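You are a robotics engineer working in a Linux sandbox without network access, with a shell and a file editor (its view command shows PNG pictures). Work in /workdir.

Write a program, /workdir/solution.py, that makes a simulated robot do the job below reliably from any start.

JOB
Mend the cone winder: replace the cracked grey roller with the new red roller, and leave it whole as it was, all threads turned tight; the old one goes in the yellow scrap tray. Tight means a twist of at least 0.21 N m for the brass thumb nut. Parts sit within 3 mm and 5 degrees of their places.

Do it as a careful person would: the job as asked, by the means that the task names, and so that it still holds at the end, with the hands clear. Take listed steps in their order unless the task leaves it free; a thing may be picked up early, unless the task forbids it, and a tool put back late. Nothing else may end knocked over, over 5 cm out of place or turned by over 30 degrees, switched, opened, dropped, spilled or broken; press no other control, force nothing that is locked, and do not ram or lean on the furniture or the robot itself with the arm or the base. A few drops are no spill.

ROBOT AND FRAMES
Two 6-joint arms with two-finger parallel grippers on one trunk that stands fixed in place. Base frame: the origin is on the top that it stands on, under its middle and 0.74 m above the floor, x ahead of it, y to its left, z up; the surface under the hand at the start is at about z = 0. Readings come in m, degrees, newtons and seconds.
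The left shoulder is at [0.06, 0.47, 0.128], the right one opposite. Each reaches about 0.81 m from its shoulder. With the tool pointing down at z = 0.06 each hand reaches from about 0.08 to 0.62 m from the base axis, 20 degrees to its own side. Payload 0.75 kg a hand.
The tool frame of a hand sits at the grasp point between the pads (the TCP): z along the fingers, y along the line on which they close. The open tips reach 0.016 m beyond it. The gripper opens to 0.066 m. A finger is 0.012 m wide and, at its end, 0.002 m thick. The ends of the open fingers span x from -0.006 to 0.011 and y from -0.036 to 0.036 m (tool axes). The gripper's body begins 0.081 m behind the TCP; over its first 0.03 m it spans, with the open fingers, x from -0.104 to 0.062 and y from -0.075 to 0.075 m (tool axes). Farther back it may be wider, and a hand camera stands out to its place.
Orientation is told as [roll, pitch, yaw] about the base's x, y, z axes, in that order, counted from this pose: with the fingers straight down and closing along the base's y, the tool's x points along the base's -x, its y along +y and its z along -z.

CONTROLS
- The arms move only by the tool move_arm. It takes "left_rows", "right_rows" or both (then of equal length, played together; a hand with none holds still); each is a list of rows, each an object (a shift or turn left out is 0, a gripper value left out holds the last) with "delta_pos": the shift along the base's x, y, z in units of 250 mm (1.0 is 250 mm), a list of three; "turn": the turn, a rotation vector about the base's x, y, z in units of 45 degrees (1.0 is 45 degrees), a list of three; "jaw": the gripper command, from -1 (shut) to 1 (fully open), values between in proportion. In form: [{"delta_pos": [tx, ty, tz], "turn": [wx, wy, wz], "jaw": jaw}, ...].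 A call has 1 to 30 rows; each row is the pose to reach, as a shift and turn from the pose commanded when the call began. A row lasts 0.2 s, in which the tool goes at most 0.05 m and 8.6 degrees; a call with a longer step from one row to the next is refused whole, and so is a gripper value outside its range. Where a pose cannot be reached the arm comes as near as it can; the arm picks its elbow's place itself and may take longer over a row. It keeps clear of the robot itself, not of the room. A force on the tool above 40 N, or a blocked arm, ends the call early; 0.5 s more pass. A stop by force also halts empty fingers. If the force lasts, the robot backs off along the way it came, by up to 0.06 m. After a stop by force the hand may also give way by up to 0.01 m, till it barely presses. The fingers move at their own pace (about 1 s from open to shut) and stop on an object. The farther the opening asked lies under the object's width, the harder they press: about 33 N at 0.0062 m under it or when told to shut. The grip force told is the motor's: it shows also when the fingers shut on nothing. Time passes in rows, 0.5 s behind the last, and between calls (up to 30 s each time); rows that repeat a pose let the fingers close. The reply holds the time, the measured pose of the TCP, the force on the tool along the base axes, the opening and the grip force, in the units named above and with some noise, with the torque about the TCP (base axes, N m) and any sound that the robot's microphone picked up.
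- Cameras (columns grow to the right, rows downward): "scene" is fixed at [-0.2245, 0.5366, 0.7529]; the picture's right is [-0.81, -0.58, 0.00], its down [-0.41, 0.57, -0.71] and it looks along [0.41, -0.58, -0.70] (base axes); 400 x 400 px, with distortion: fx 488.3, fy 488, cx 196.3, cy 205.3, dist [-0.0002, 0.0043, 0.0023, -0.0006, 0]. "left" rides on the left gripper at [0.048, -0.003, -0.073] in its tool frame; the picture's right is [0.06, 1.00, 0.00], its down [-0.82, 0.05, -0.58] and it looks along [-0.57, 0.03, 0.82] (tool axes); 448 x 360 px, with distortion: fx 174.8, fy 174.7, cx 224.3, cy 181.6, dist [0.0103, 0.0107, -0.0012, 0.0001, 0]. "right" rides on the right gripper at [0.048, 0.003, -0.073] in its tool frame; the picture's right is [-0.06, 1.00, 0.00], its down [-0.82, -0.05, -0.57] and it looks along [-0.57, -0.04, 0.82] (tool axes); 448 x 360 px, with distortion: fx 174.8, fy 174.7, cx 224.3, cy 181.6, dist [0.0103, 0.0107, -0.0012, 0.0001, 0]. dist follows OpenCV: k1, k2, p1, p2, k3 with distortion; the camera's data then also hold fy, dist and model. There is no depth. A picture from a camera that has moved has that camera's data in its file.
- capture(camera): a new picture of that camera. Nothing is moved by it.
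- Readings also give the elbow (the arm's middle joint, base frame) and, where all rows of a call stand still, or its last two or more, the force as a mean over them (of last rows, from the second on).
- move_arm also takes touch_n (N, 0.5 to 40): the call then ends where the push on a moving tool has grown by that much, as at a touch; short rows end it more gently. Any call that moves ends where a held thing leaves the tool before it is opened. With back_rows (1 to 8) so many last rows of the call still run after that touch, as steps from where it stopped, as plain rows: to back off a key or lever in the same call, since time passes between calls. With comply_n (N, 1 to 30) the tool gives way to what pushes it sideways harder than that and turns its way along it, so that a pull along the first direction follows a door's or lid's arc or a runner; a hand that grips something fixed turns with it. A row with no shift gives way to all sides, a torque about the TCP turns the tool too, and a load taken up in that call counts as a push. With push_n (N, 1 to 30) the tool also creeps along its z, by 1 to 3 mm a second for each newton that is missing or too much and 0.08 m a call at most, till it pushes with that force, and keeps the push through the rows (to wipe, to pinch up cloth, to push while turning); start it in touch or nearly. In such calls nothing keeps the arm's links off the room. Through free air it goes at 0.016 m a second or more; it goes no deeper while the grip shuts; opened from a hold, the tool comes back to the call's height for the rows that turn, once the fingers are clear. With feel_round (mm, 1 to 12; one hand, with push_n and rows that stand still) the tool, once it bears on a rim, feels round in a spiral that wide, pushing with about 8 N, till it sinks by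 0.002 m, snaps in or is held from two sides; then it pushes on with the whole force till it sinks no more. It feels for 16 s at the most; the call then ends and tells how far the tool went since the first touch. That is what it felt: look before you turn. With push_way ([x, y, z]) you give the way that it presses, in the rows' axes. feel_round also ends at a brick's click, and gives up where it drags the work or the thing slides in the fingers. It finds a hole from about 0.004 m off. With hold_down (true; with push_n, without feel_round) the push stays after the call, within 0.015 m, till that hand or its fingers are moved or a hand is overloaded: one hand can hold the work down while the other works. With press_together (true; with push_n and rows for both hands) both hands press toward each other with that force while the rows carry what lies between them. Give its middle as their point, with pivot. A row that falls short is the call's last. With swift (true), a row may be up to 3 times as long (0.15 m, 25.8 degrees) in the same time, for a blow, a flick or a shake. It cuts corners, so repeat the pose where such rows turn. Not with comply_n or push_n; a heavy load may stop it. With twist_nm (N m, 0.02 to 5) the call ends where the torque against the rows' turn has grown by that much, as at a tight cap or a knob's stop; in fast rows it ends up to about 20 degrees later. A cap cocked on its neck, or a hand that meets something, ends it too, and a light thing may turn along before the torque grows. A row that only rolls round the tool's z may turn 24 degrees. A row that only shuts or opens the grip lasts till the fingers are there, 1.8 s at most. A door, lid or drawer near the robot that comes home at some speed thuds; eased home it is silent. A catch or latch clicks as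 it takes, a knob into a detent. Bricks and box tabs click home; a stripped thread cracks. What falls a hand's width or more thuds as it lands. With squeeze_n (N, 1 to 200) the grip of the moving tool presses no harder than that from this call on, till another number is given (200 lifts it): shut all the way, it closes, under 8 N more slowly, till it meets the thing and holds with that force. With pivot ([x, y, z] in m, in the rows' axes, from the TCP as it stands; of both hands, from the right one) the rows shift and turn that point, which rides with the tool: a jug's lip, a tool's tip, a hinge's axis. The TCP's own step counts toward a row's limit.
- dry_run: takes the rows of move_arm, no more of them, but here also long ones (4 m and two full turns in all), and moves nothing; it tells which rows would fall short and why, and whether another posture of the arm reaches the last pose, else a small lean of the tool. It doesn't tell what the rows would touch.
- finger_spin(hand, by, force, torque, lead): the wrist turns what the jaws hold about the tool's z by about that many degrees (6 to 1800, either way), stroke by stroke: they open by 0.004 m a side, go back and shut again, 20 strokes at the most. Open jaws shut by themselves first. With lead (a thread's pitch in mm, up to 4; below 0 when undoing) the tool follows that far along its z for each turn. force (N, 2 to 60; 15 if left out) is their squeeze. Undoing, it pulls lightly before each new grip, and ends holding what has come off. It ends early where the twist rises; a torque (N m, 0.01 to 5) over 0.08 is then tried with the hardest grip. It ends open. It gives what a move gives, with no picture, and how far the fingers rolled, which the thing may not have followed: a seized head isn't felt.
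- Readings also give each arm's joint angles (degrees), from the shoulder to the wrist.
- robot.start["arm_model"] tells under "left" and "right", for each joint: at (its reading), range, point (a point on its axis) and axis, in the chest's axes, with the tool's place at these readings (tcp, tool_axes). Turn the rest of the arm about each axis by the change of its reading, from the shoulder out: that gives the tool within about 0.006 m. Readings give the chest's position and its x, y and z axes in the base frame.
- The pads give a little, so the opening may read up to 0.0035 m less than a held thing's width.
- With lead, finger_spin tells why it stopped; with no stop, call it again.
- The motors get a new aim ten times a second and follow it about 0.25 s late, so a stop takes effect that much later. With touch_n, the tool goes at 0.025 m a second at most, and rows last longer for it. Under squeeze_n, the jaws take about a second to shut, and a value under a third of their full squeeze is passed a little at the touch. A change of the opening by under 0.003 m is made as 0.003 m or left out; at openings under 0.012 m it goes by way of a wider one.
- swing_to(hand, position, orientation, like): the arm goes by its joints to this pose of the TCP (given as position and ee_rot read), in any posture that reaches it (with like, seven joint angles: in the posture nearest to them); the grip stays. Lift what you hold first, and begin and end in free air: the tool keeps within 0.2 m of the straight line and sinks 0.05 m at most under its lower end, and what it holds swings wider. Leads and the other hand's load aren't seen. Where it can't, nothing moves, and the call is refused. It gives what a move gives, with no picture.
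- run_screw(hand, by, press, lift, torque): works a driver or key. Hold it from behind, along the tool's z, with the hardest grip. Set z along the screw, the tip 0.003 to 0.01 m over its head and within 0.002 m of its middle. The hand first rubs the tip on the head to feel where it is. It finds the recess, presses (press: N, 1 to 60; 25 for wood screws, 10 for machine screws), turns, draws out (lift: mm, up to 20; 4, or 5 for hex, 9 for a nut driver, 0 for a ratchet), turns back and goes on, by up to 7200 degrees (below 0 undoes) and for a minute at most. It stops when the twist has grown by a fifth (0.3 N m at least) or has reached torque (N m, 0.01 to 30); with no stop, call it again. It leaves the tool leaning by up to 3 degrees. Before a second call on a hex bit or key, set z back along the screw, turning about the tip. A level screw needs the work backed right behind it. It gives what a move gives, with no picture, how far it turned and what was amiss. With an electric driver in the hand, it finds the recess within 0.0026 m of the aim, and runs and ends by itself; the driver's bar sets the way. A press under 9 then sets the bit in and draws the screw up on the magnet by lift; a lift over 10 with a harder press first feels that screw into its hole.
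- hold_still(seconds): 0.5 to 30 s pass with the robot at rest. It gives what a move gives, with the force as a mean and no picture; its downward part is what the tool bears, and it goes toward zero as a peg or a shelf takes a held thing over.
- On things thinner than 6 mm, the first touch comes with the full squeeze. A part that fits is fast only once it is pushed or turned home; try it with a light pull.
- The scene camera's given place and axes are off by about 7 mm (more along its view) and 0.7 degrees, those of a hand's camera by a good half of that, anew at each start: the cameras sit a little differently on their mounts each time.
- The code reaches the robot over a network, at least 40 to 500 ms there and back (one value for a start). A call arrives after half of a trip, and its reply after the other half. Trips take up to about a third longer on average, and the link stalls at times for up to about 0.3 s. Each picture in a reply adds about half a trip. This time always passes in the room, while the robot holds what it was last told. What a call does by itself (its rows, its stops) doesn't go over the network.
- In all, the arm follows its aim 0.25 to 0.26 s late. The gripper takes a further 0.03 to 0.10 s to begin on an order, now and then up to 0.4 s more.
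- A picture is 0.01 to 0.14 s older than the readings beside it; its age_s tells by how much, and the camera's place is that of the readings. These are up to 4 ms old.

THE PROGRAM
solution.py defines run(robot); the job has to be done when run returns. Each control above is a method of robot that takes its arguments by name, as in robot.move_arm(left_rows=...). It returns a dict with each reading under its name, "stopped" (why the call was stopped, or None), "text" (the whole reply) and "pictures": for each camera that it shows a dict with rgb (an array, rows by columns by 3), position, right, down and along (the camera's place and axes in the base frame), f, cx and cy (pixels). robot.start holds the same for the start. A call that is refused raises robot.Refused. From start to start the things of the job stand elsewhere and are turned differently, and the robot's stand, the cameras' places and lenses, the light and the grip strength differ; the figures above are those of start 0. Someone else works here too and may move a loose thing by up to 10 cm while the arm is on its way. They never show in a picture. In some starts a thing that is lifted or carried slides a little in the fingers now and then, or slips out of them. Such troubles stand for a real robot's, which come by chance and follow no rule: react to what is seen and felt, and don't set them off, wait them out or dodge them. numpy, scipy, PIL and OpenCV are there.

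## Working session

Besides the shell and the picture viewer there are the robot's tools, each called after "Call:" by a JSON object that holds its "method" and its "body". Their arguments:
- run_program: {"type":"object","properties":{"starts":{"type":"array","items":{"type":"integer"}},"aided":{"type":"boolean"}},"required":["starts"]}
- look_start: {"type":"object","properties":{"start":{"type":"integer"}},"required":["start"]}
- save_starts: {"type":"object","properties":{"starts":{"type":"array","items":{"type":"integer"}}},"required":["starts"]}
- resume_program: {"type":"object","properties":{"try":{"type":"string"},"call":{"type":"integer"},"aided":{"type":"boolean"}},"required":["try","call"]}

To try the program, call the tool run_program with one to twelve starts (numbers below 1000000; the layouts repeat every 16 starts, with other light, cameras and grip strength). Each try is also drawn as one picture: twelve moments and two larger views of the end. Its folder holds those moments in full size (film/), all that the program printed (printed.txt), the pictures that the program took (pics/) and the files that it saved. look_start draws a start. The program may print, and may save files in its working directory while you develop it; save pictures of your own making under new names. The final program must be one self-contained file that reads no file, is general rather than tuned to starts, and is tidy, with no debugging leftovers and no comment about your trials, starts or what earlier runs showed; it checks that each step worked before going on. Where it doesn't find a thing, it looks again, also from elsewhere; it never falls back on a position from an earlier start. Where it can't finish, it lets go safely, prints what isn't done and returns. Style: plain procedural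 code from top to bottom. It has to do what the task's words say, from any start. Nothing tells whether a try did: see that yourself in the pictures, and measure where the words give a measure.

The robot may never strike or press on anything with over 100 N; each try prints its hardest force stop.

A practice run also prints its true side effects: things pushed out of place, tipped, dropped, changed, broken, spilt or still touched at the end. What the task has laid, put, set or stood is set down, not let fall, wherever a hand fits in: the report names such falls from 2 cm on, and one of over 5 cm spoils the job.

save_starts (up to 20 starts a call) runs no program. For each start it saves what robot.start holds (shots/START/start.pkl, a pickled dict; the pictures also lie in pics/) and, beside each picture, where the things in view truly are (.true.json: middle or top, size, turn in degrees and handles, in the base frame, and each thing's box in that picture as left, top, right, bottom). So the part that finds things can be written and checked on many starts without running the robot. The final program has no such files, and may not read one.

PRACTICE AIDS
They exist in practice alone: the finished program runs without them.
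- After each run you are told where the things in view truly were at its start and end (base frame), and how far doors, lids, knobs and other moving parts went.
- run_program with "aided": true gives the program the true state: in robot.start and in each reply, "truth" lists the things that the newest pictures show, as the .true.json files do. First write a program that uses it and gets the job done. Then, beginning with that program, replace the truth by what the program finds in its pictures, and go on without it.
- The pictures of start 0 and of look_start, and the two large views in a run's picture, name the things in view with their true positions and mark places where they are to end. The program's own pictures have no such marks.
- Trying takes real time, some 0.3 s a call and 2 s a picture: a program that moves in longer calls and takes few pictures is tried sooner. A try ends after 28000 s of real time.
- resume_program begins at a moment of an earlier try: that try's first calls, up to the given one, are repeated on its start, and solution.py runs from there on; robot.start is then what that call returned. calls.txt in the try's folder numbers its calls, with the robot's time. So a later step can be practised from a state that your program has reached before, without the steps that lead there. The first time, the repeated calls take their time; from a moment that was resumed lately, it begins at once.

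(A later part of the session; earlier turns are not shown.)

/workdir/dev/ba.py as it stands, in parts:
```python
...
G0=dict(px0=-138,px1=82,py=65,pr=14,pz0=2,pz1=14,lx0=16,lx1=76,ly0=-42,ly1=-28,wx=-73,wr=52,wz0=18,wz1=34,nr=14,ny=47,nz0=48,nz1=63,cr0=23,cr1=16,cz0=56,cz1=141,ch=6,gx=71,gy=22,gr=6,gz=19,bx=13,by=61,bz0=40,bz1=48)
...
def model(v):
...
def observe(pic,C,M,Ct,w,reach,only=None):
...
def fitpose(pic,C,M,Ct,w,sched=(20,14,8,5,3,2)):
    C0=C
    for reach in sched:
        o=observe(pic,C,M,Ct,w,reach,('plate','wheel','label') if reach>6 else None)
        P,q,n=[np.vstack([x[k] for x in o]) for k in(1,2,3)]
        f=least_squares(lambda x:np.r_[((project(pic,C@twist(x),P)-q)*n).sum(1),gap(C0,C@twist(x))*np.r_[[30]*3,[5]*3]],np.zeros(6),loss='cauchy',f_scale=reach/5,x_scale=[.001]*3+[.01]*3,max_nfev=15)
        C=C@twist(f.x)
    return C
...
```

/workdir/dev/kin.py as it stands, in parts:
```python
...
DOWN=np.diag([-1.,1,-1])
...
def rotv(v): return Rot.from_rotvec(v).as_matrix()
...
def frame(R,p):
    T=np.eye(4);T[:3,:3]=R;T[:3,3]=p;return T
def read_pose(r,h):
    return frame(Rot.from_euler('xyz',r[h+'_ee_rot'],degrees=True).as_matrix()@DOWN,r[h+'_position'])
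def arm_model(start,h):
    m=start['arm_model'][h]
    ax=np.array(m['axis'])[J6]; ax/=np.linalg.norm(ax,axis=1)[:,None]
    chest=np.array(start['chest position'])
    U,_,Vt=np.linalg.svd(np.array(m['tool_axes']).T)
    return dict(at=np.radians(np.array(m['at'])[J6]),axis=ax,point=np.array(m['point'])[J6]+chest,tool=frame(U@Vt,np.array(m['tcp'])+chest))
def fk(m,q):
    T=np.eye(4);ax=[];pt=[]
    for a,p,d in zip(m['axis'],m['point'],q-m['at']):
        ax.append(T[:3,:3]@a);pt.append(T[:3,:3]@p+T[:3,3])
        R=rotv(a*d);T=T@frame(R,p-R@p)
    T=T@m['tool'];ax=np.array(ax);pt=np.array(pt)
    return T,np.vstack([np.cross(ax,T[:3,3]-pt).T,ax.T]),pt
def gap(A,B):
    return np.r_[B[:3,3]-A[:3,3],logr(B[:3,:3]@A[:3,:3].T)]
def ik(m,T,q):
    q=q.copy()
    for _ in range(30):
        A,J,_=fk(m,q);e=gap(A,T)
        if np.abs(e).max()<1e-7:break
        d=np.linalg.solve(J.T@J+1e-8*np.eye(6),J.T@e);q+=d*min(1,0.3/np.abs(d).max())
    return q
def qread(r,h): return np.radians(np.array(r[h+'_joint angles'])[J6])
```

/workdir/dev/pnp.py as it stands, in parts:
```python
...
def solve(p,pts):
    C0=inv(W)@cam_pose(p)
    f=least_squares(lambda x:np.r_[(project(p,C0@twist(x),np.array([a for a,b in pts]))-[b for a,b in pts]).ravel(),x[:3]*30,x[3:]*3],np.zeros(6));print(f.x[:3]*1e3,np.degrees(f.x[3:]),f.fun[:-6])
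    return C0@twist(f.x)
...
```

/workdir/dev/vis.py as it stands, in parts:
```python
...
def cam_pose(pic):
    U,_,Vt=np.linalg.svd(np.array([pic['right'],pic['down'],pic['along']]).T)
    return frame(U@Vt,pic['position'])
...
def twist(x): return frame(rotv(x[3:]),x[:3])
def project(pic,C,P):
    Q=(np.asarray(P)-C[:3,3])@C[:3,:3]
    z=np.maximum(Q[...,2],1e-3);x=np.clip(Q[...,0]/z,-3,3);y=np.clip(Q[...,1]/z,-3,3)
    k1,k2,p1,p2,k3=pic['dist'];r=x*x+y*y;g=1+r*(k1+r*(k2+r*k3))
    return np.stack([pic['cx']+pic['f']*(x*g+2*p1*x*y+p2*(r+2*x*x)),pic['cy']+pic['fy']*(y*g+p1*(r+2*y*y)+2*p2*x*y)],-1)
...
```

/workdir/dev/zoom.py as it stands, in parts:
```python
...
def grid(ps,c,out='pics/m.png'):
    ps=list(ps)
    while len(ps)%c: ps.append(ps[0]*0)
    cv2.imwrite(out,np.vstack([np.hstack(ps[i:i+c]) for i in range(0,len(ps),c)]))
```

View /workdir/pics/m.png

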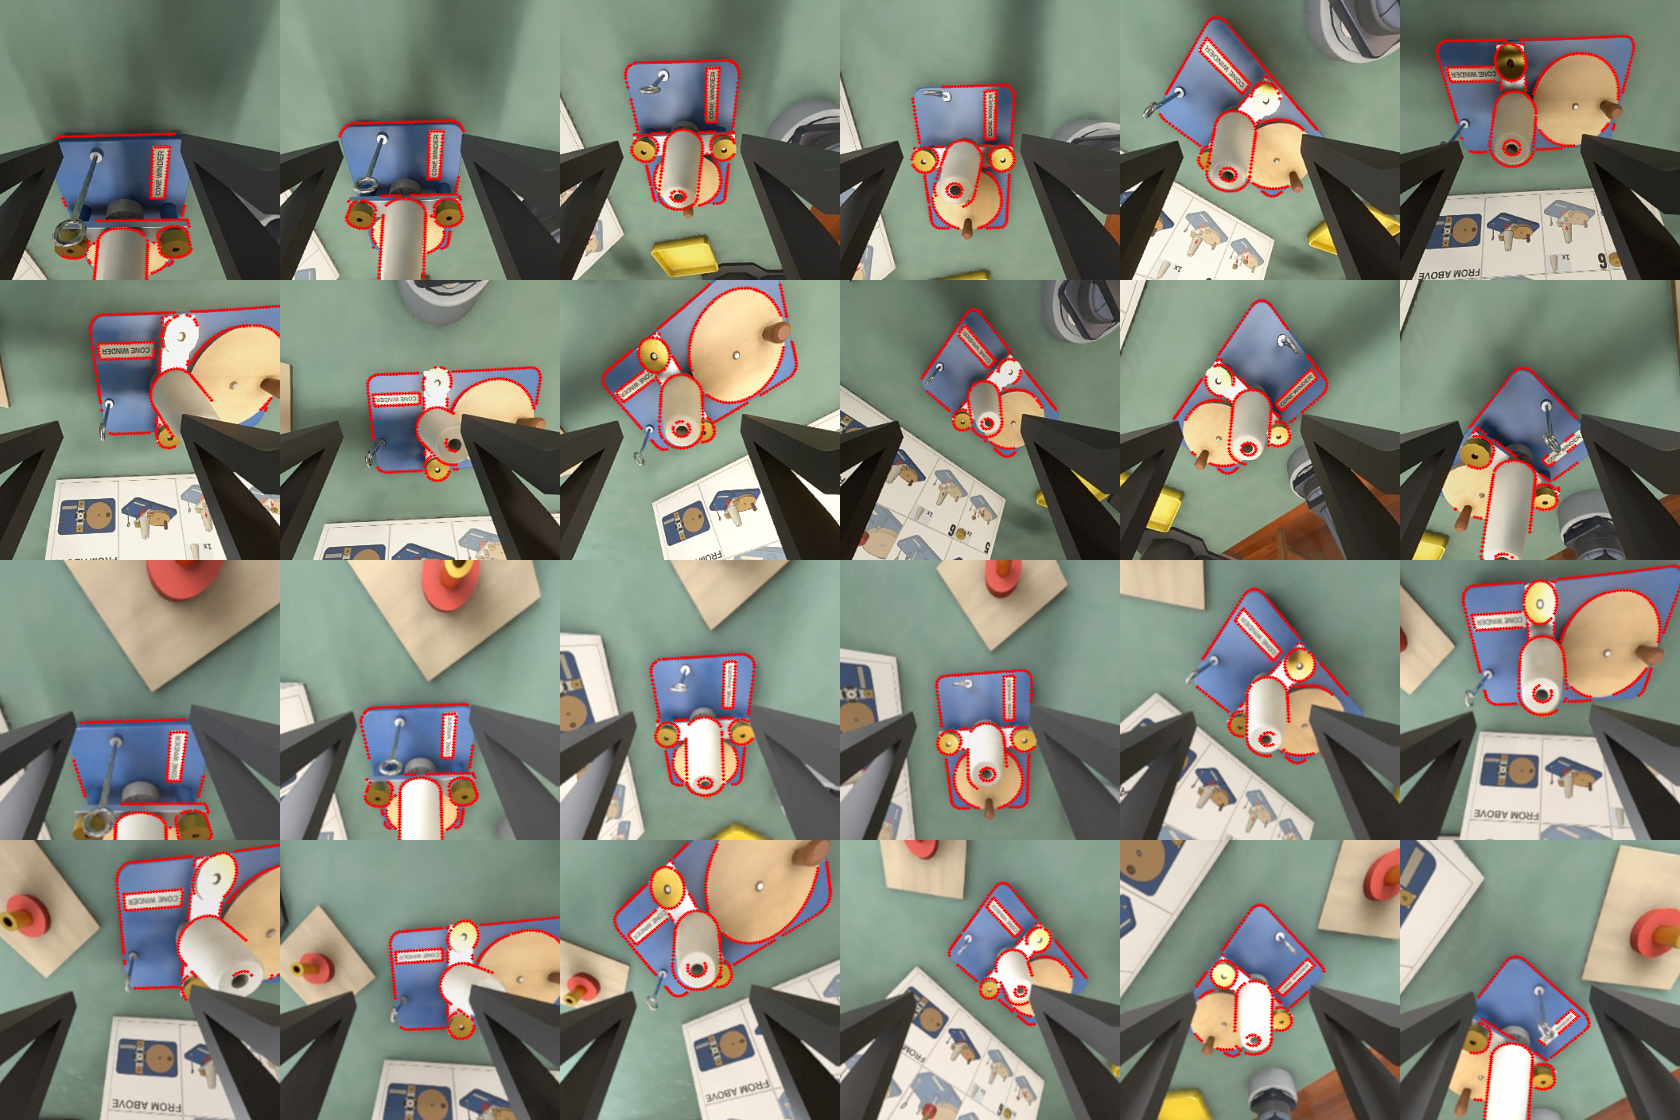

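```bash
cd /workdir; cat > dev/ba2.py <<'EOF'
import sys;sys.path.insert(0,'dev')
from ba import *
views=pickle.load(open('dev/views.pkl','rb'))
v0=np.array(list(G0.values()),float);v=v0.copy()
sig=np.array([{'nz1':0.05,'cz1':0.3,'ny':0.2,'nz0':0.3,'bz1':0.3,'cz0':.5}.get(k,3) for k in keys])
def pts(M,o):
    out=[]
    for name,P,q,n,kind,(a,b,t) in o:
        V=np.vstack([M[name]['lo'],M[name]['hi']]);out.append(V[a]+(V[b]-V[a])*t[:,None])
    return np.vstack(out)
for it in range(6):
    M=model(v);dM=[model(v+0.01*e) for e in np.eye(len(v))]
    for V in views:
        if it in(1,3): V[4]=fitpose(V[2],V[4],M,V[3],V[1]['right_gripper_width'],(8,5,3,2))
    O=[observe(p,C,M,Ct,r['right_gripper_width'],3 if it<3 else 2) for s,r,p,Ct,C,W in views]
    for inner in range(3):
        M=model(v);dM=[model(v+0.01*e) for e in np.eye(len(v))]
        N=len(v)+6*len(views);H=np.zeros((N,N));b=np.zeros(N);H[:len(v),:len(v)]+=np.diag(1/sig**2);b[:len(v)]-=(v-v0)/sig**2;stat={};med=[]
        for k,(V,o) in enumerate(zip(views,O)):
            p,C=V[2],V[4];q,n=[np.vstack([x[j] for x in o]) for j in(2,3)];P=pts(M,o)
            R=lambda C,P:((project(p,C,P)-q)*n).sum(1);r0=R(C,P)
            J=np.array([(R(C,pts(m,o))-r0)/0.01 for m in dM]+[(R(C@twist(e*1e-5),P)-r0)/1e-5 for e in np.eye(6)]).T
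            w=1/(1+(r0/0.4)**2)/0.6**2;ix=np.r_[0:len(v),len(v)+6*k+np.arange(6)]
            H[np.ix_(ix,ix)]+=J.T@(J*w[:,None]);b[ix]-=J.T@(w*r0);med.append(np.median(np.abs(r0)))
            nm=np.concatenate([[x[0]+str(kk) for kk in x[4]] for x in o])
            for a,x in zip(nm,r0): stat.setdefault(a,[]).append(x)
        d=np.linalg.solve(H,b);v+=d[:len(v)]
        for k,V in enumerate(views): V[4]=V[4]@twist(d[len(v)+6*k:][:6])
print(dict(zip(keys,v.round(2).tolist())));print(np.array(med))
for a in sorted(stat): print(a,len(stat[a]),'%.2f %.2f %.2f'%(np.median(stat[a]),np.median(np.abs(stat[a])),np.std(stat[a])),end=' | ')
print()
pickle.dump((v,views),open('dev/views2.pkl','wb'))
for s,r,p,Ct,C,W in views:
    Tt=W@C@inv(Ct);e=gap(read_pose(r,'right'),Tt);print(s,r['right_position'],r['right_ee_rot'],e[:3]*1e3,np.degrees(e[3:]))
EOF
time python3 dev/ba2.py
```

```text
{'px0': -137.05, 'px1': 82.38, 'py': 64.65, 'pr': 16.02, 'pz0': 2.53, 'pz1': 13.68, 'lx0': 16.2, 'lx1': 77.04, 'ly0': -42.32, 'ly1': -27.93, 'wx': -72.8, 'wr': 52.35, 'wz0': 27.55, 'wz1': 31.92, 'nr': 13.58, 'ny': 47.31, 'nz0': 49.08, 'nz1': 62.97, 'cr0': 23.17, 'cr1': 13.04, 'cz0': 55.97, 'cz1': 140.84, 'ch': 4.3, 'gx': 71.0, 'gy': 22.0, 'gr': 6.0, 'gz': 19.0, 'bx': 12.43, 'by': 60.91, 'bz0': 39.54, 'bz1': 48.19}
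[0.18 0.21 0.16 0.16 0.13 0.13 0.14 0.17 0.15 0.11 0.14 0.21 0.21 0.18 0.16 0.21 0.18 0.13 0.2  0.13 0.15 0.14 0.11 0.13 0.21 0.16 0.16 0.53]
bar0 73 -0.18 0.27 0.40 | bar1 361 0.08 0.32 0.79 | bar2 29 -0.02 0.30 0.87 | core0 298 0.51 0.58 0.61 | core1 555 0.01 0.23 0.61 | core2 1003 -0.05 0.15 0.54 | hole0 108 -0.21 0.28 0.46 | hole1 108 0.18 0.23 0.32 | label0 573 -0.06 0.15 0.21 | label1 420 0.06 0.11 0.15 | nutA0 237 0.05 0.13 0.34 | nutA1 154 0.89 0.94 0.94 | nutA2 56 0.19 0.30 0.36 | nutB0 344 -0.20 0.29 0.47 | nutB1 235 0.31 0.76 1.02 | nutB2 75 0.09 0.26 0.45 | plate0 1936 0.01 0.12 0.27 | plate1 433 0.02 0.13 0.41 | plate2 8 -0.20 0.20 0.18 | wheel0 626 -0.03 0.09 0.13 | wheel1 303 0.03 0.15 0.27 | wheel2 12 -0.07 0.11 0.10 | 
8 [0.1634, -0.1272, 0.0763] [1.1, 0.2, 89.7] [-8.3  10.89  1.63] [ 3.39 -1.54  0.12]
8 [0.1635, -0.1258, 0.1142] [1.6, 1.5, 89.9] [-8.15 10.86  1.44] [ 3.36 -1.57  0.05]
8 [0.1649, -0.0813, 0.1733] [1.1, 0.1, 90.0] [-8.7  11.27  3.36] [ 3.06 -1.33 -0.08]
8 [0.1641, -0.0622, 0.1836] [1.4, 15.0, 90.0] [-9.72 11.26 -0.5 ] [ 3.25 -1.52  0.14]
8 [0.1455, -0.0406, 0.1736] [-0.2, 1.3, 44.8] [-9.43 11.05  2.87] [ 3.09 -1.56 -0.04]
8 [0.1624, -0.0228, 0.1835] [0.1, -0.7, 0.1] [-9.08  9.96  3.1 ] [ 2.84 -1.71 -0.03]
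8 [0.1633, -0.0799, 0.1656] [-1.0, -0.4, 0.0] [-8.18  9.19  2.56] [ 2.87 -1.81 -0.03]
8 [0.1635, -0.0635, 0.1733] [-0.1, 19.4, -0.2] [-5.9   8.87 -0.12] [ 2.02 -2.06 -0.88]
8 [0.1635, -0.0239, 0.1828] [0.1, -0.9, -30.2] [-8.86  8.97  2.85] [ 2.65 -1.47  0.02]
8 [0.1649, -0.0695, 0.2405] [-0.4, 1.6, 44.9] [-7.97 10.48  3.25] [ 3.09 -1.59 -0.12]
8 [0.1935, -0.0522, 0.1866] [1.6, -0.5, 134.8] [-9.91 10.64  2.65] [ 3.2  -1.27 -0.14]
8 [0.2147, -0.0997, 0.1254] [3.1, 0.1, 134.9] [-8.54 10.43  2.03] [ 2.97 -1.58 -0.  ]
8 [0.165, -0.1626, 0.1083] [1.1, -0.1, 90.2] [-7.08 10.75  1.58] [ 3.26 -1.55  0.16]
8 [0.1649, -0.163, 0.1077] [1.3, 0.0, 90.1] [-7.05 10.87  1.2 ] [ 3.33 -1.69  0.16]
13 [0.1833, -0.2531, 0.0713] [0.7, -0.1, 89.9] [ 3.84 -6.76  6.59] [-2.3  -1.85  2.04]
13 [0.182, -0.2531, 0.1153] [1.4, 0.9, 90.0] [ 4.7  -6.9   6.23] [-2.29 -2.08  1.45]
13 [0.1844, -0.2134, 0.1712] [0.7, -0.4, 89.9] [ 4.81 -6.41  6.48] [-2.34 -2.37  0.89]
13 [0.1834, -0.1918, 0.1805] [0.5, 14.5, 89.7] [ 5.49 -3.51  8.62] [-1.99 -2.66  0.79]
13 [0.165, -0.169, 0.1744] [-0.7, 1.0, 45.2] [ 2.68 -3.34  6.57] [-1.84 -2.42  0.82]
13 [0.183, -0.152, 0.1795] [-0.3, -0.5, 0.3] [ 2.15 -0.05  6.64] [-1.78 -2.27  0.73]
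13 [0.184, -0.2072, 0.1664] [-1.4, 0.1, -0.1] [ 2.79 -0.81  5.61] [-1.78 -2.15  0.88]
13 [0.1819, -0.1909, 0.1714] [-0.1, 19.3, -0.5] [ 2.88 -2.35  4.64] [-2.35 -1.79  1.12]
13 [0.1829, -0.1539, 0.1805] [-0.6, -0.8, -29.9] [3.74 2.04 6.48] [-1.64 -2.3   0.72]
13 [0.185, -0.1987, 0.2415] [-0.4, 1.2, 44.8] [ 3.23 -3.58  5.81] [-2.12 -2.17  0.13]
13 [0.2128, -0.1809, 0.1831] [0.5, -0.7, 134.6] [ 8.1  -6.21  5.92] [-2.25 -2.34  0.75]
13 [0.2271, -0.2296, 0.1226] [2.2, -0.5, 134.6] [ 7.28 -6.46  6.56] [-2.49 -2.01  1.51]
13 [0.1785, -0.2903, 0.1015] [0.4, -0.7, 89.8] [ 4.34 -7.56  6.7 ] [-2.57 -1.91  1.64]
13 [0.1784, -0.2903, 0.1011] [0.5, -0.7, 89.8] [57.63 29.48 17.97] [-20.13   3.64   4.94]
real	0m6.936s
user	0m8.931s
sys	0m0.056s
```

```bash
cd /workdir; cat > dev/kfit.py <<'EOF'
import sys;sys.path.insert(0,'dev')
from ba import *
v,views=pickle.load(open('dev/views2.pkl','rb'));M=model(v)
for s0 in(8,13):
    st=pickle.load(open(f'runs/006_start{s0}/log.pkl','rb'))[0];m=arm_model(st,'right')
    D=[]
    for s,r,p,Ct,C,W in views[:27]:
        if s!=s0: continue
        o=observe(p,C,M,Ct,r['right_gripper_width'],2,('plate','wheel','label','hole','core'));P,q,n=[np.vstack([x[k] for x in o]) for k in(1,2,3)]
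        D.append((p,P,q,n,ik(m,read_pose(r,'right'),qread(r,'right')),read_pose(r,'right'),C))
    M0=inv(read_pose(st,'right'))@cam_pose(st['pictures']['right']);W0=[V[5] for V in views if V[0]==s0][0]
    def load(q):
        T,J,pt=fk(m,q);cs=[(pt[1]+pt[2])/2,(pt[2]+pt[4])/2,T[:3,3]-0.12*T[:3,2]];ms=[0.8,0.9,0.9];first=[1,2,5]
        tau=np.zeros(6)
        for c,mm,k in zip(cs,ms,[1,3,5]):
            for j in range(k+1): tau[j]+=J[3:,j]@np.cross(c-pt[j],[0,0,-9.81*mm])
        return tau
    def pred(x,d):
        q=d[4];T=fk(m,q+np.radians(x[6:12]+x[15:21]*load(q)))[0]@inv(fk(m,q)[0])@cam_pose(d[0])@inv(M0)
        C=M0.copy();C[:3,3]+=x[:3]*1e-3;C[:3,:3]=rotv(np.radians(x[3:6]))@C[:3,:3]
        W=frame(rotv([0,0,np.radians(x[14])])@W0[:3,:3],W0[:3,3]+[x[12]*1e-3,x[13]*1e-3,0])
        return inv(W)@frame(rotv(np.radians([x[21],x[22],0])),[0,0,x[23]*1e-3])@T@C
    sg=np.r_[[4]*3,[.4]*3,[3]*6,.5,.5,.5,[0.3]*3,[1]*3,.01,.01,.01]
    f=least_squares(lambda x:np.concatenate([x/sg]+[((project(d[0],pred(x,d),d[1])-d[2])*d[3]).sum(1)/0.5 for d in D]),np.zeros(24),loss='soft_l1')
    x=f.x;print('cam',x[:6],'joints',x[6:12],'W',x[12:15],'flex',x[15:21],x[21:],np.median(np.abs(f.fun))*0.5)
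    for d in D:
        C=pred(x,d);e=gap(C@inv(M0),d[6]@inv(M0));print(e[:3]*1e3,np.degrees(e[3:]),'%.2f'%np.median(np.abs(((project(d[0],C,d[1])-d[2])*d[3]).sum(1))),load(d[4]),np.degrees(d[4]))
EOF
time python3 dev/kfit.py
```

```text
Traceback (most recent call last):
  File "/workdir/dev/kfit.py", line 11, in <module>
    M0=inv(read_pose(st,'right'))@cam_pose(st['pictures']['right']);W0=[V[5] for V in views if V[0]==s0][0]
                                           ~~~~~~~~~~~~~~^^^^^^^^^
TypeError: 'NoneType' object is not subscriptable

real	0m0.398s
user	0m0.561s
sys	0m0.040s
```

```bash
cd /workdir; sed -i "s|M0=inv(read_pose(st,'right'))@cam_pose(st\['pictures'\]\['right'\])|M0=inv(D[0][5])@cam_pose(D[0][0])|" dev/kfit.py; time python3 dev/kfit.py
```

```text
cam [-4.87  7.54 -1.98  0.09 -0.37 -0.07] joints [ 1.81  0.5   0.02 -0.55 -3.1   0.89] W [0.19 4.04 1.07] flex [ 0.   -0.05 -0.04 -0.2  -0.56  0.  ] [-0. -0.  0.] 0.1786813108678022
[ 0.17 -0.09 -0.59] [ 0.09  0.32 -0.01] 0.22 [ 0.    5.56  3.49 -0.01 -0.01 -0.  ] [ 72.68   7.06 111.29   1.11  62.2  -17.58]
[ 0.3  -0.05 -0.52] [ 0.08  0.31 -0.01] 0.23 [ 0.    5.55  3.68 -0.01 -0.02 -0.  ] [ 72.69   5.15 105.9    1.13  70.9  -17.63]
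[0.08 0.2  0.85] [-0.07 -0.11 -0.03] 0.19 [ 0.    6.24  3.93 -0.01 -0.01 -0.  ] [ 74.41   9.25  88.72   1.03  82.46 -15.78]
[ 0.19 -0.08 -0.35] [0.01 0.08 0.05] 0.16 [ 0.    7.51  3.79  0.03 -0.18 -0.  ] [ 76.67  23.09  67.73  -2.13 104.13 -13.44]
[-0.16 -0.4   0.29] [ 0.09 -0.01  0.02] 0.15 [ 0.    7.03  3.94 -0.01 -0.02 -0.  ] [78.49 16.69 78.1   0.58 86.43 33.59]
[-0.14 -0.41  0.08] [ 0.16 -0.   -0.  ] 0.13 [0.   7.39 3.98 0.01 0.   0.  ] [77.38 19.89 71.39 -0.62 88.47 77.25]
[ 0.62 -0.55  0.14] [ 0.16  0.14 -0.07] 0.18 [ 0.    6.3   3.91  0.01 -0.01  0.  ] [75.48  9.96 89.24 -0.6  81.67 75.52]
[-0.13 -0.15 -0.25] [ 0.03 -0.06 -0.01] 0.19 [ 0.    6.94  3.85 -0.21 -0.1  -0.  ] [67.33 16.66 80.38 17.88 90.7  66.46]
[ 0.01  0.03 -0.09] [ 0.   -0.02  0.05] 0.15 [ 0.    7.39  3.97  0.01 -0.    0.  ] [ 77.32  20.02  71.33  -0.85  88.8  107.48]
[0.49 0.08 0.92] [-0.04  0.07  0.03] 0.17 [ 0.    6.55  3.93 -0.01 -0.02 -0.  ] [75.11 12.15 71.87  0.49 97.6  30.21]
[0.35 0.06 0.08] [-0.01  0.12 -0.03] 0.13 [ 0.    7.04  3.96 -0.01 -0.02 -0.  ] [ 71.78  16.67  75.66   1.13  88.89 -63.12]
[0.39 0.   0.01] [ 0.08  0.08 -0.02] 0.23 [ 0.    6.44  3.78 -0.01 -0.04 -0.  ] [ 66.83  12.54  93.55   1.05  76.84 -68.38]
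[ 0.19  0.23 -0.58] [0.01 0.27 0.07] 0.26 [ 0.    4.74  3.63 -0.01 -0.   -0.  ] [ 70.51  -1.5  115.4    1.15  66.42 -20.2 ]
[ 0.06  0.2  -0.92] [0.14 0.35 0.08] 0.26 [ 0.    4.75  3.62 -0.01 -0.01 -0.  ] [ 70.41  -1.43 115.44   1.32  66.47 -20.27]
cam [ 0.32  1.78 -2.81  0.04  0.32 -0.04] joints [ 0.56  0.42  0.29 -3.06  0.57  0.76] W [-0.28 -2.51 -0.41] flex [-0.   -0.05 -0.06 -0.6  -0.01  0.  ] [-0.    0.01  0.  ] 0.15935223885819694
[0.22 0.17 0.24] [0.02 0.06 0.13] 0.17 [ 0.    3.3   3.33 -0.01 -0.    0.  ] [ 59.87 -11.49 134.4    0.76  57.4  -30.49]
[ 0.37  0.02 -0.27] [0.01 0.19 0.  ] 0.16 [ 0.    3.17  3.63 -0.01 -0.02  0.  ] [ 60.05 -15.28 128.51   0.8   68.3  -30.3 ]
[ 0.32 -0.05  0.09] [0.01 0.04 0.01] 0.14 [ 0.    3.71  3.88 -0.01  0.    0.  ] [ 63.59 -12.77 114.9    0.81  77.88 -26.54]
[ 0.4   0.26 -0.13] [-0.14  0.13  0.01] 0.17 [ 0.    4.96  3.74  0.06 -0.17 -0.  ] [ 69.1   -0.59 101.14  -4.6   93.28 -20.29]
[ 0.49 -0.05  0.01] [0.   0.12 0.01] 0.18 [ 0.    4.5   3.88  0.   -0.02 -0.  ] [ 70.9   -5.82 107.08  -0.17  80.    25.68]
[ 0.26 -0.17  0.16] [ 0.02  0.02 -0.01] 0.17 [ 0.    4.9   3.91  0.01 -0.    0.  ] [ 69.19  -2.61 102.47  -0.53  80.27  68.93]
[ 0.58 -0.08 -0.76] [ 0.07  0.24 -0.02] 0.21 [ 0.    3.92  3.85  0.01 -0.02 -0.  ] [ 65.08 -10.66 113.75  -0.46  78.25  65.23]
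[ 0.45 -0.53 -0.33] [ 0.18  0.13 -0.  ] 0.11 [ 0.    4.7   3.73 -0.19 -0.14 -0.  ] [ 56.03  -2.8  106.46  16.01  87.5   54.19]
[-0.12 -0.01 -0.03] [ 0.02 -0.   -0.02] 0.11 [ 0.    4.9   3.91  0.01 -0.01  0.  ] [ 69.16  -2.58 102.25  -0.65  81.06  99.12]
[ 0.47  0.29 -0.7 ] [-0.1   0.14 -0.02] 0.15 [ 0.    4.03  3.96 -0.   -0.02 -0.  ] [ 65.24 -10.61  99.24   0.07  92.69  20.39]
[ 0.19  0.76 -0.7 ] [-0.21  0.06 -0.  ] 0.21 [ 0.    4.61  3.91 -0.01 -0.    0.  ] [ 61.66  -5.21 104.71   0.79  80.8  -73.13]
[-0.05  0.35 -0.07] [-0.12  0.03  0.12] 0.15 [ 0.    4.13  3.66 -0.01 -0.03  0.  ] [ 54.61  -7.22 118.96   0.89  70.36 -80.36]
[ 0.33 -0.08  0.39] [0.08 0.05 0.1 ] 0.21 [ 0.    2.36  3.6  -0.01  0.    0.  ] [ 55.95 -22.08 137.2    0.78  64.57 -34.24]
real	0m9.836s
user	0m14.875s
sys	0m0.044s
```

```bash
cd /workdir; cat > dev/t3.py <<'EOF'
import pickle
def run(robot):
    r=robot.start; h='right'
    m=arm_model(r,h); C=[read_pose(r,h)]
    def send(Ts,**kw):
        rows=[]
        for T in Ts:
            e=gap(C[0],T); rows.append(dict(delta_pos=list(e[:3]/0.25),turn=list(np.degrees(e[3:])/45)))
        r=robot.move_arm(right_rows=rows,**kw); C[0]=Ts[-1]
        return r
    def line(T,**kw):
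        e=gap(C[0],T); n=int(max(np.linalg.norm(e[:3])/0.04,np.degrees(np.linalg.norm(e[3:]))/8))+1
        return send([frame(rotv(e[3:]*k/n)@C[0][:3,:3],C[0][:3,3]+e[:3]*k/n) for k in range(1,n+1)],**kw)
    Y=lambda a,b=0: rotv(np.radians([0,0,a]))@rotv(np.radians([0,b,0]))@DOWN
    line(frame(Y(45),[0.17,-0.16,0.25]))
    A=frame(Y(45),[0.17,-0.16,0.12]);r=line(A)
    def dev(r):
        qr=qread(r,h);return np.r_[np.degrees(ik(m,read_pose(r,h),qr)-ik(m,C[0],qr)),gap(C[0],read_pose(r,h))[:3]*1e3]
    sh=lambda d:frame(A[:3,:3],A[:3,3]+np.array(d)*1e-3)
    for name,d in [('tiny',[0.02,0,0]),('x1',[1,0,0]),('x5',[5,0,0]),('z20',[0,0,20]),('xyz20',[15,15,20])]:
        D=[]
        for k in range(10):
            line(sh(d));D.append(dev(line(A)))
        D=np.array(D);print(name,D[2:].mean(0),D[2:].std(0))
    for name,kw,n in [('slow',{},20),('touch',dict(touch_n=30),4)]:
        D=[]
        for k in range(8):
            line(sh([0,0,20]));D.append(dev(send([sh([0,0,20-20*(i+1)/n]) for i in range(n)],**kw)))
        D=np.array(D);print(name,D[1:].mean(0),D[1:].std(0))
    D=[]
    for k in range(8):
        line(sh([0,0,20]));D.append(dev(send([A,A,A,A])))
    D=np.array(D);print('rep',D[1:].mean(0),D[1:].std(0))
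    line(sh([0,0,30]))
    for k in range(15):
        r=line(sh([0,0,28-2*k]));print(dev(r),r['right_contact_force'])
EOF
cat dev/kin.py dev/t3.py > solution.py
```

```text
(no output)
```

Call:
{"method": "run_program", "body": {"starts": [8]}}

```text
start 8: the program ran to its end; ended at 178 s after 166 calls; force stops 0; side effects: none; picture: runs/007_start8/film.png
truly, at the start (base frame, m): blue winder base middle [0.166, 0.008, 0.052], turned -92.0 degrees; crank wheel middle [0.168, 0.053, 0.043], turned -92.0 degrees; new red roller middle [0.114, -0.26, 0.03], turned -107.0 degrees; bridge bar middle [0.165, -0.02, 0.044], turned -92.0 degrees; cream winding core middle [0.165, -0.02, 0.099], turned -92.0 degrees; brass thumb nut middle [0.118, -0.018, 0.055], turned -92.0 degrees; brass thumb nut middle [0.212, -0.022, 0.055], turned -92.0 degrees; cracked grey roller middle [0.165, -0.02, 0.042], turned -92.0 degrees; scrap top [0.195, 0.311, 0.004], turned -78.0 degrees; cone winder leaflet middle [0.418, -0.001, 0.133], turned -92.0 degrees; yellow scrap tray middle [0.195, 0.311, 0.013], turned -78.0 degrees; spares board middle [0.114, -0.26, 0.003], turned -107.0 degrees
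truly, at the end (base frame, m): blue winder base middle [0.166, 0.008, 0.052], turned -92.0 degrees; crank wheel middle [0.168, 0.053, 0.043], turned -92.0 degrees; new red roller middle [0.114, -0.26, 0.03], turned -107.0 degrees; bridge bar middle [0.165, -0.02, 0.044], turned -92.0 degrees; cream winding core middle [0.165, -0.02, 0.099], turned -92.0 degrees; brass thumb nut middle [0.118, -0.018, 0.055], turned -92.0 degrees; brass thumb nut middle [0.212, -0.022, 0.055], turned -92.0 degrees; cracked grey roller middle [0.165, -0.02, 0.042], turned -92.0 degrees; scrap top [0.195, 0.311, 0.004], turned -78.0 degrees; spares board middle [0.114, -0.26, 0.003], turned -107.0 degrees; cone winder leaflet middle [0.418, -0.001, 0.133], turned -92.0 degrees; yellow scrap tray middle [0.195, 0.311, 0.013], turned -78.0 degrees
tiny [-0.16 -0.9  -0.71  0.39  1.03 -0.2  -0.23  0.33  8.63] [0.02 0.04 0.08 0.04 0.05 0.03 0.07 0.28 0.6 ]
x1 [-0.29 -0.83 -0.09  0.42  0.78 -0.38 -0.45 -2.11  5.21] [0.02 0.02 0.07 0.02 0.04 0.05 0.21 0.39 0.28]
x5 [-0.29 -0.8   0.05  0.43  0.68 -0.34 -0.61 -2.45  4.36] [0.09 0.02 0.05 0.   0.03 0.09 0.49 0.27 0.16]
z20 [-0.2  -1.16 -0.15  0.46  0.88 -0.26 -1.1  -1.91  7.35] [0.09 0.06 0.22 0.03 0.15 0.09 0.68 1.01 1.03]
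xyz20 [-0.49 -0.09 -0.14  0.5   1.01 -0.57  0.15 -2.96  1.26] [0.21 0.21 0.16 0.   0.18 0.21 1.36 0.64 0.99]
slow [-0.15 -1.39 -0.26  0.48  0.83 -0.22 -1.14 -1.13  9.23] [0.06 0.05 0.05 0.02 0.08 0.06 0.27 0.28 0.41]
touch [-0.25 -1.44 -0.28  0.47  0.95 -0.32 -0.7  -1.63  9.6 ] [0.05 0.03 0.21 0.02 0.12 0.06 0.24 0.71 0.89]
rep [-0.28 -1.41 -0.08  0.47  0.88 -0.34 -0.81 -2.43  8.41] [0.08 0.14 0.38 0.03 0.17 0.09 0.85 1.3  1.31]
[-0.37 -0.34  1.01  0.48  0.54 -0.41 -1.9  -6.8  -3.1 ] [-0.8, -1.3, -6.7]
[-0.39 -0.48  0.73  0.49  0.74 -0.43 -1.6  -6.2  -0.9 ] [0.5, -0.3, -3.7]
[-0.36 -0.56  0.36  0.45  0.88 -0.38 -1.2  -4.9   1.4 ] [0.0, -2.7, -2.5]
[-0.33 -0.67  0.07  0.5   0.93 -0.37 -1.1  -3.6   3.5 ] [1.4, -0.4, 1.0]
[-0.28 -0.74 -0.15  0.47  0.68 -0.31 -0.6  -1.7   5.  ] [2.3, 7.5, 5.4]
[-0.27 -0.91 -0.28  0.48  0.75 -0.31 -0.5  -1.3   6.6 ] [2.4, 6.0, 6.6]
[-0.27 -0.98 -0.54  0.43  0.99 -0.3  -0.2  -0.9   8.3 ] [2.9, 4.3, 6.7]
[-0.25 -1.15 -0.45  0.44  0.84 -0.29 -0.3  -0.8   8.8 ] [1.9, 3.5, 7.5]
[-0.17 -1.27 -0.4   0.44  0.93 -0.21 -0.9  -1.1   9.3 ] [2.8, 3.6, 7.5]
[-0.18 -1.38 -0.5   0.49  1.   -0.24 -0.9  -0.8  10.4 ] [0.9, 2.2, 7.2]
[-0.15 -1.45 -0.37  0.44  1.06 -0.19 -1.2  -1.6  10.1 ] [3.0, 3.3, 6.5]
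[-0.17 -1.65 -0.22  0.49  0.98 -0.23 -1.4  -2.   10.5 ] [0.5, 3.2, 7.2]
[-0.18 -1.64 -0.25  0.49  1.   -0.25 -1.3  -1.9  10.6 ] [1.2, 2.4, 7.0]
[-0.18 -1.75 -0.25  0.5   1.11 -0.25 -1.4  -2.2  11.2 ] [0.8, 2.5, 6.8]
[-0.23 -1.6  -0.32  0.5   1.03 -0.3  -0.9  -1.6  10.7 ] [0.9, 3.1, 7.7]
```

```bash
cd /workdir; head -9 $(ls -d runs/*|tail -1)/printed.txt
```

```text
tiny [-0.16 -0.9  -0.71  0.39  1.03 -0.2  -0.23  0.33  8.63] [0.02 0.04 0.08 0.04 0.05 0.03 0.07 0.28 0.6 ]
x1 [-0.29 -0.83 -0.09  0.42  0.78 -0.38 -0.45 -2.11  5.21] [0.02 0.02 0.07 0.02 0.04 0.05 0.21 0.39 0.28]
x5 [-0.29 -0.8   0.05  0.43  0.68 -0.34 -0.61 -2.45  4.36] [0.09 0.02 0.05 0.   0.03 0.09 0.49 0.27 0.16]
z20 [-0.2  -1.16 -0.15  0.46  0.88 -0.26 -1.1  -1.91  7.35] [0.09 0.06 0.22 0.03 0.15 0.09 0.68 1.01 1.03]
xyz20 [-0.49 -0.09 -0.14  0.5   1.01 -0.57  0.15 -2.96  1.26] [0.21 0.21 0.16 0.   0.18 0.21 1.36 0.64 0.99]
slow [-0.15 -1.39 -0.26  0.48  0.83 -0.22 -1.14 -1.13  9.23] [0.06 0.05 0.05 0.02 0.08 0.06 0.27 0.28 0.41]
touch [-0.25 -1.44 -0.28  0.47  0.95 -0.32 -0.7  -1.63  9.6 ] [0.05 0.03 0.21 0.02 0.12 0.06 0.24 0.71 0.89]
rep [-0.28 -1.41 -0.08  0.47  0.88 -0.34 -0.81 -2.43  8.41] [0.08 0.14 0.38 0.03 0.17 0.09 0.85 1.3  1.31]
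[-0.37 -0.34  1.01  0.48  0.54 -0.41 -1.9  -6.8  -3.1 ] [-0.8, -1.3, -6.7]
```

```bash
cd /workdir; cat > dev/top.py <<'EOF'
import sys;sys.path.insert(0,'dev')
from vis import *; from zoom import *
import pickle
ims=[]
for i in (2,7,8,1,6,13):
    p=pickle.load(open(f'shots/{i}/start.pkl','rb'))['pictures']['scene']
    x,y=np.meshgrid(np.arange(0.7,-0.25,-0.0025),np.arange(0.6,-0.8,-0.0025),indexing='ij')
    U=project(p,cam_pose(p),np.stack([x,y,0*x],-1)).astype(np.float32)
    im=cv2.remap(p['rgb'][:,:,::-1].copy(),U[...,0],U[...,1],1)
    for a in np.arange(-.2,.7,.1):
        for b in np.arange(-.7,.6,.1): cv2.circle(im,(int(round((0.6-b)/.0025)),int(round((0.7-a)/.0025))),3 if abs(a)+abs(b)<.01 else 1,(255,0,255),-1)
    ims.append(im)
grid(ims,3)
EOF
python3 dev/top.py
```

```text
(no output)
```

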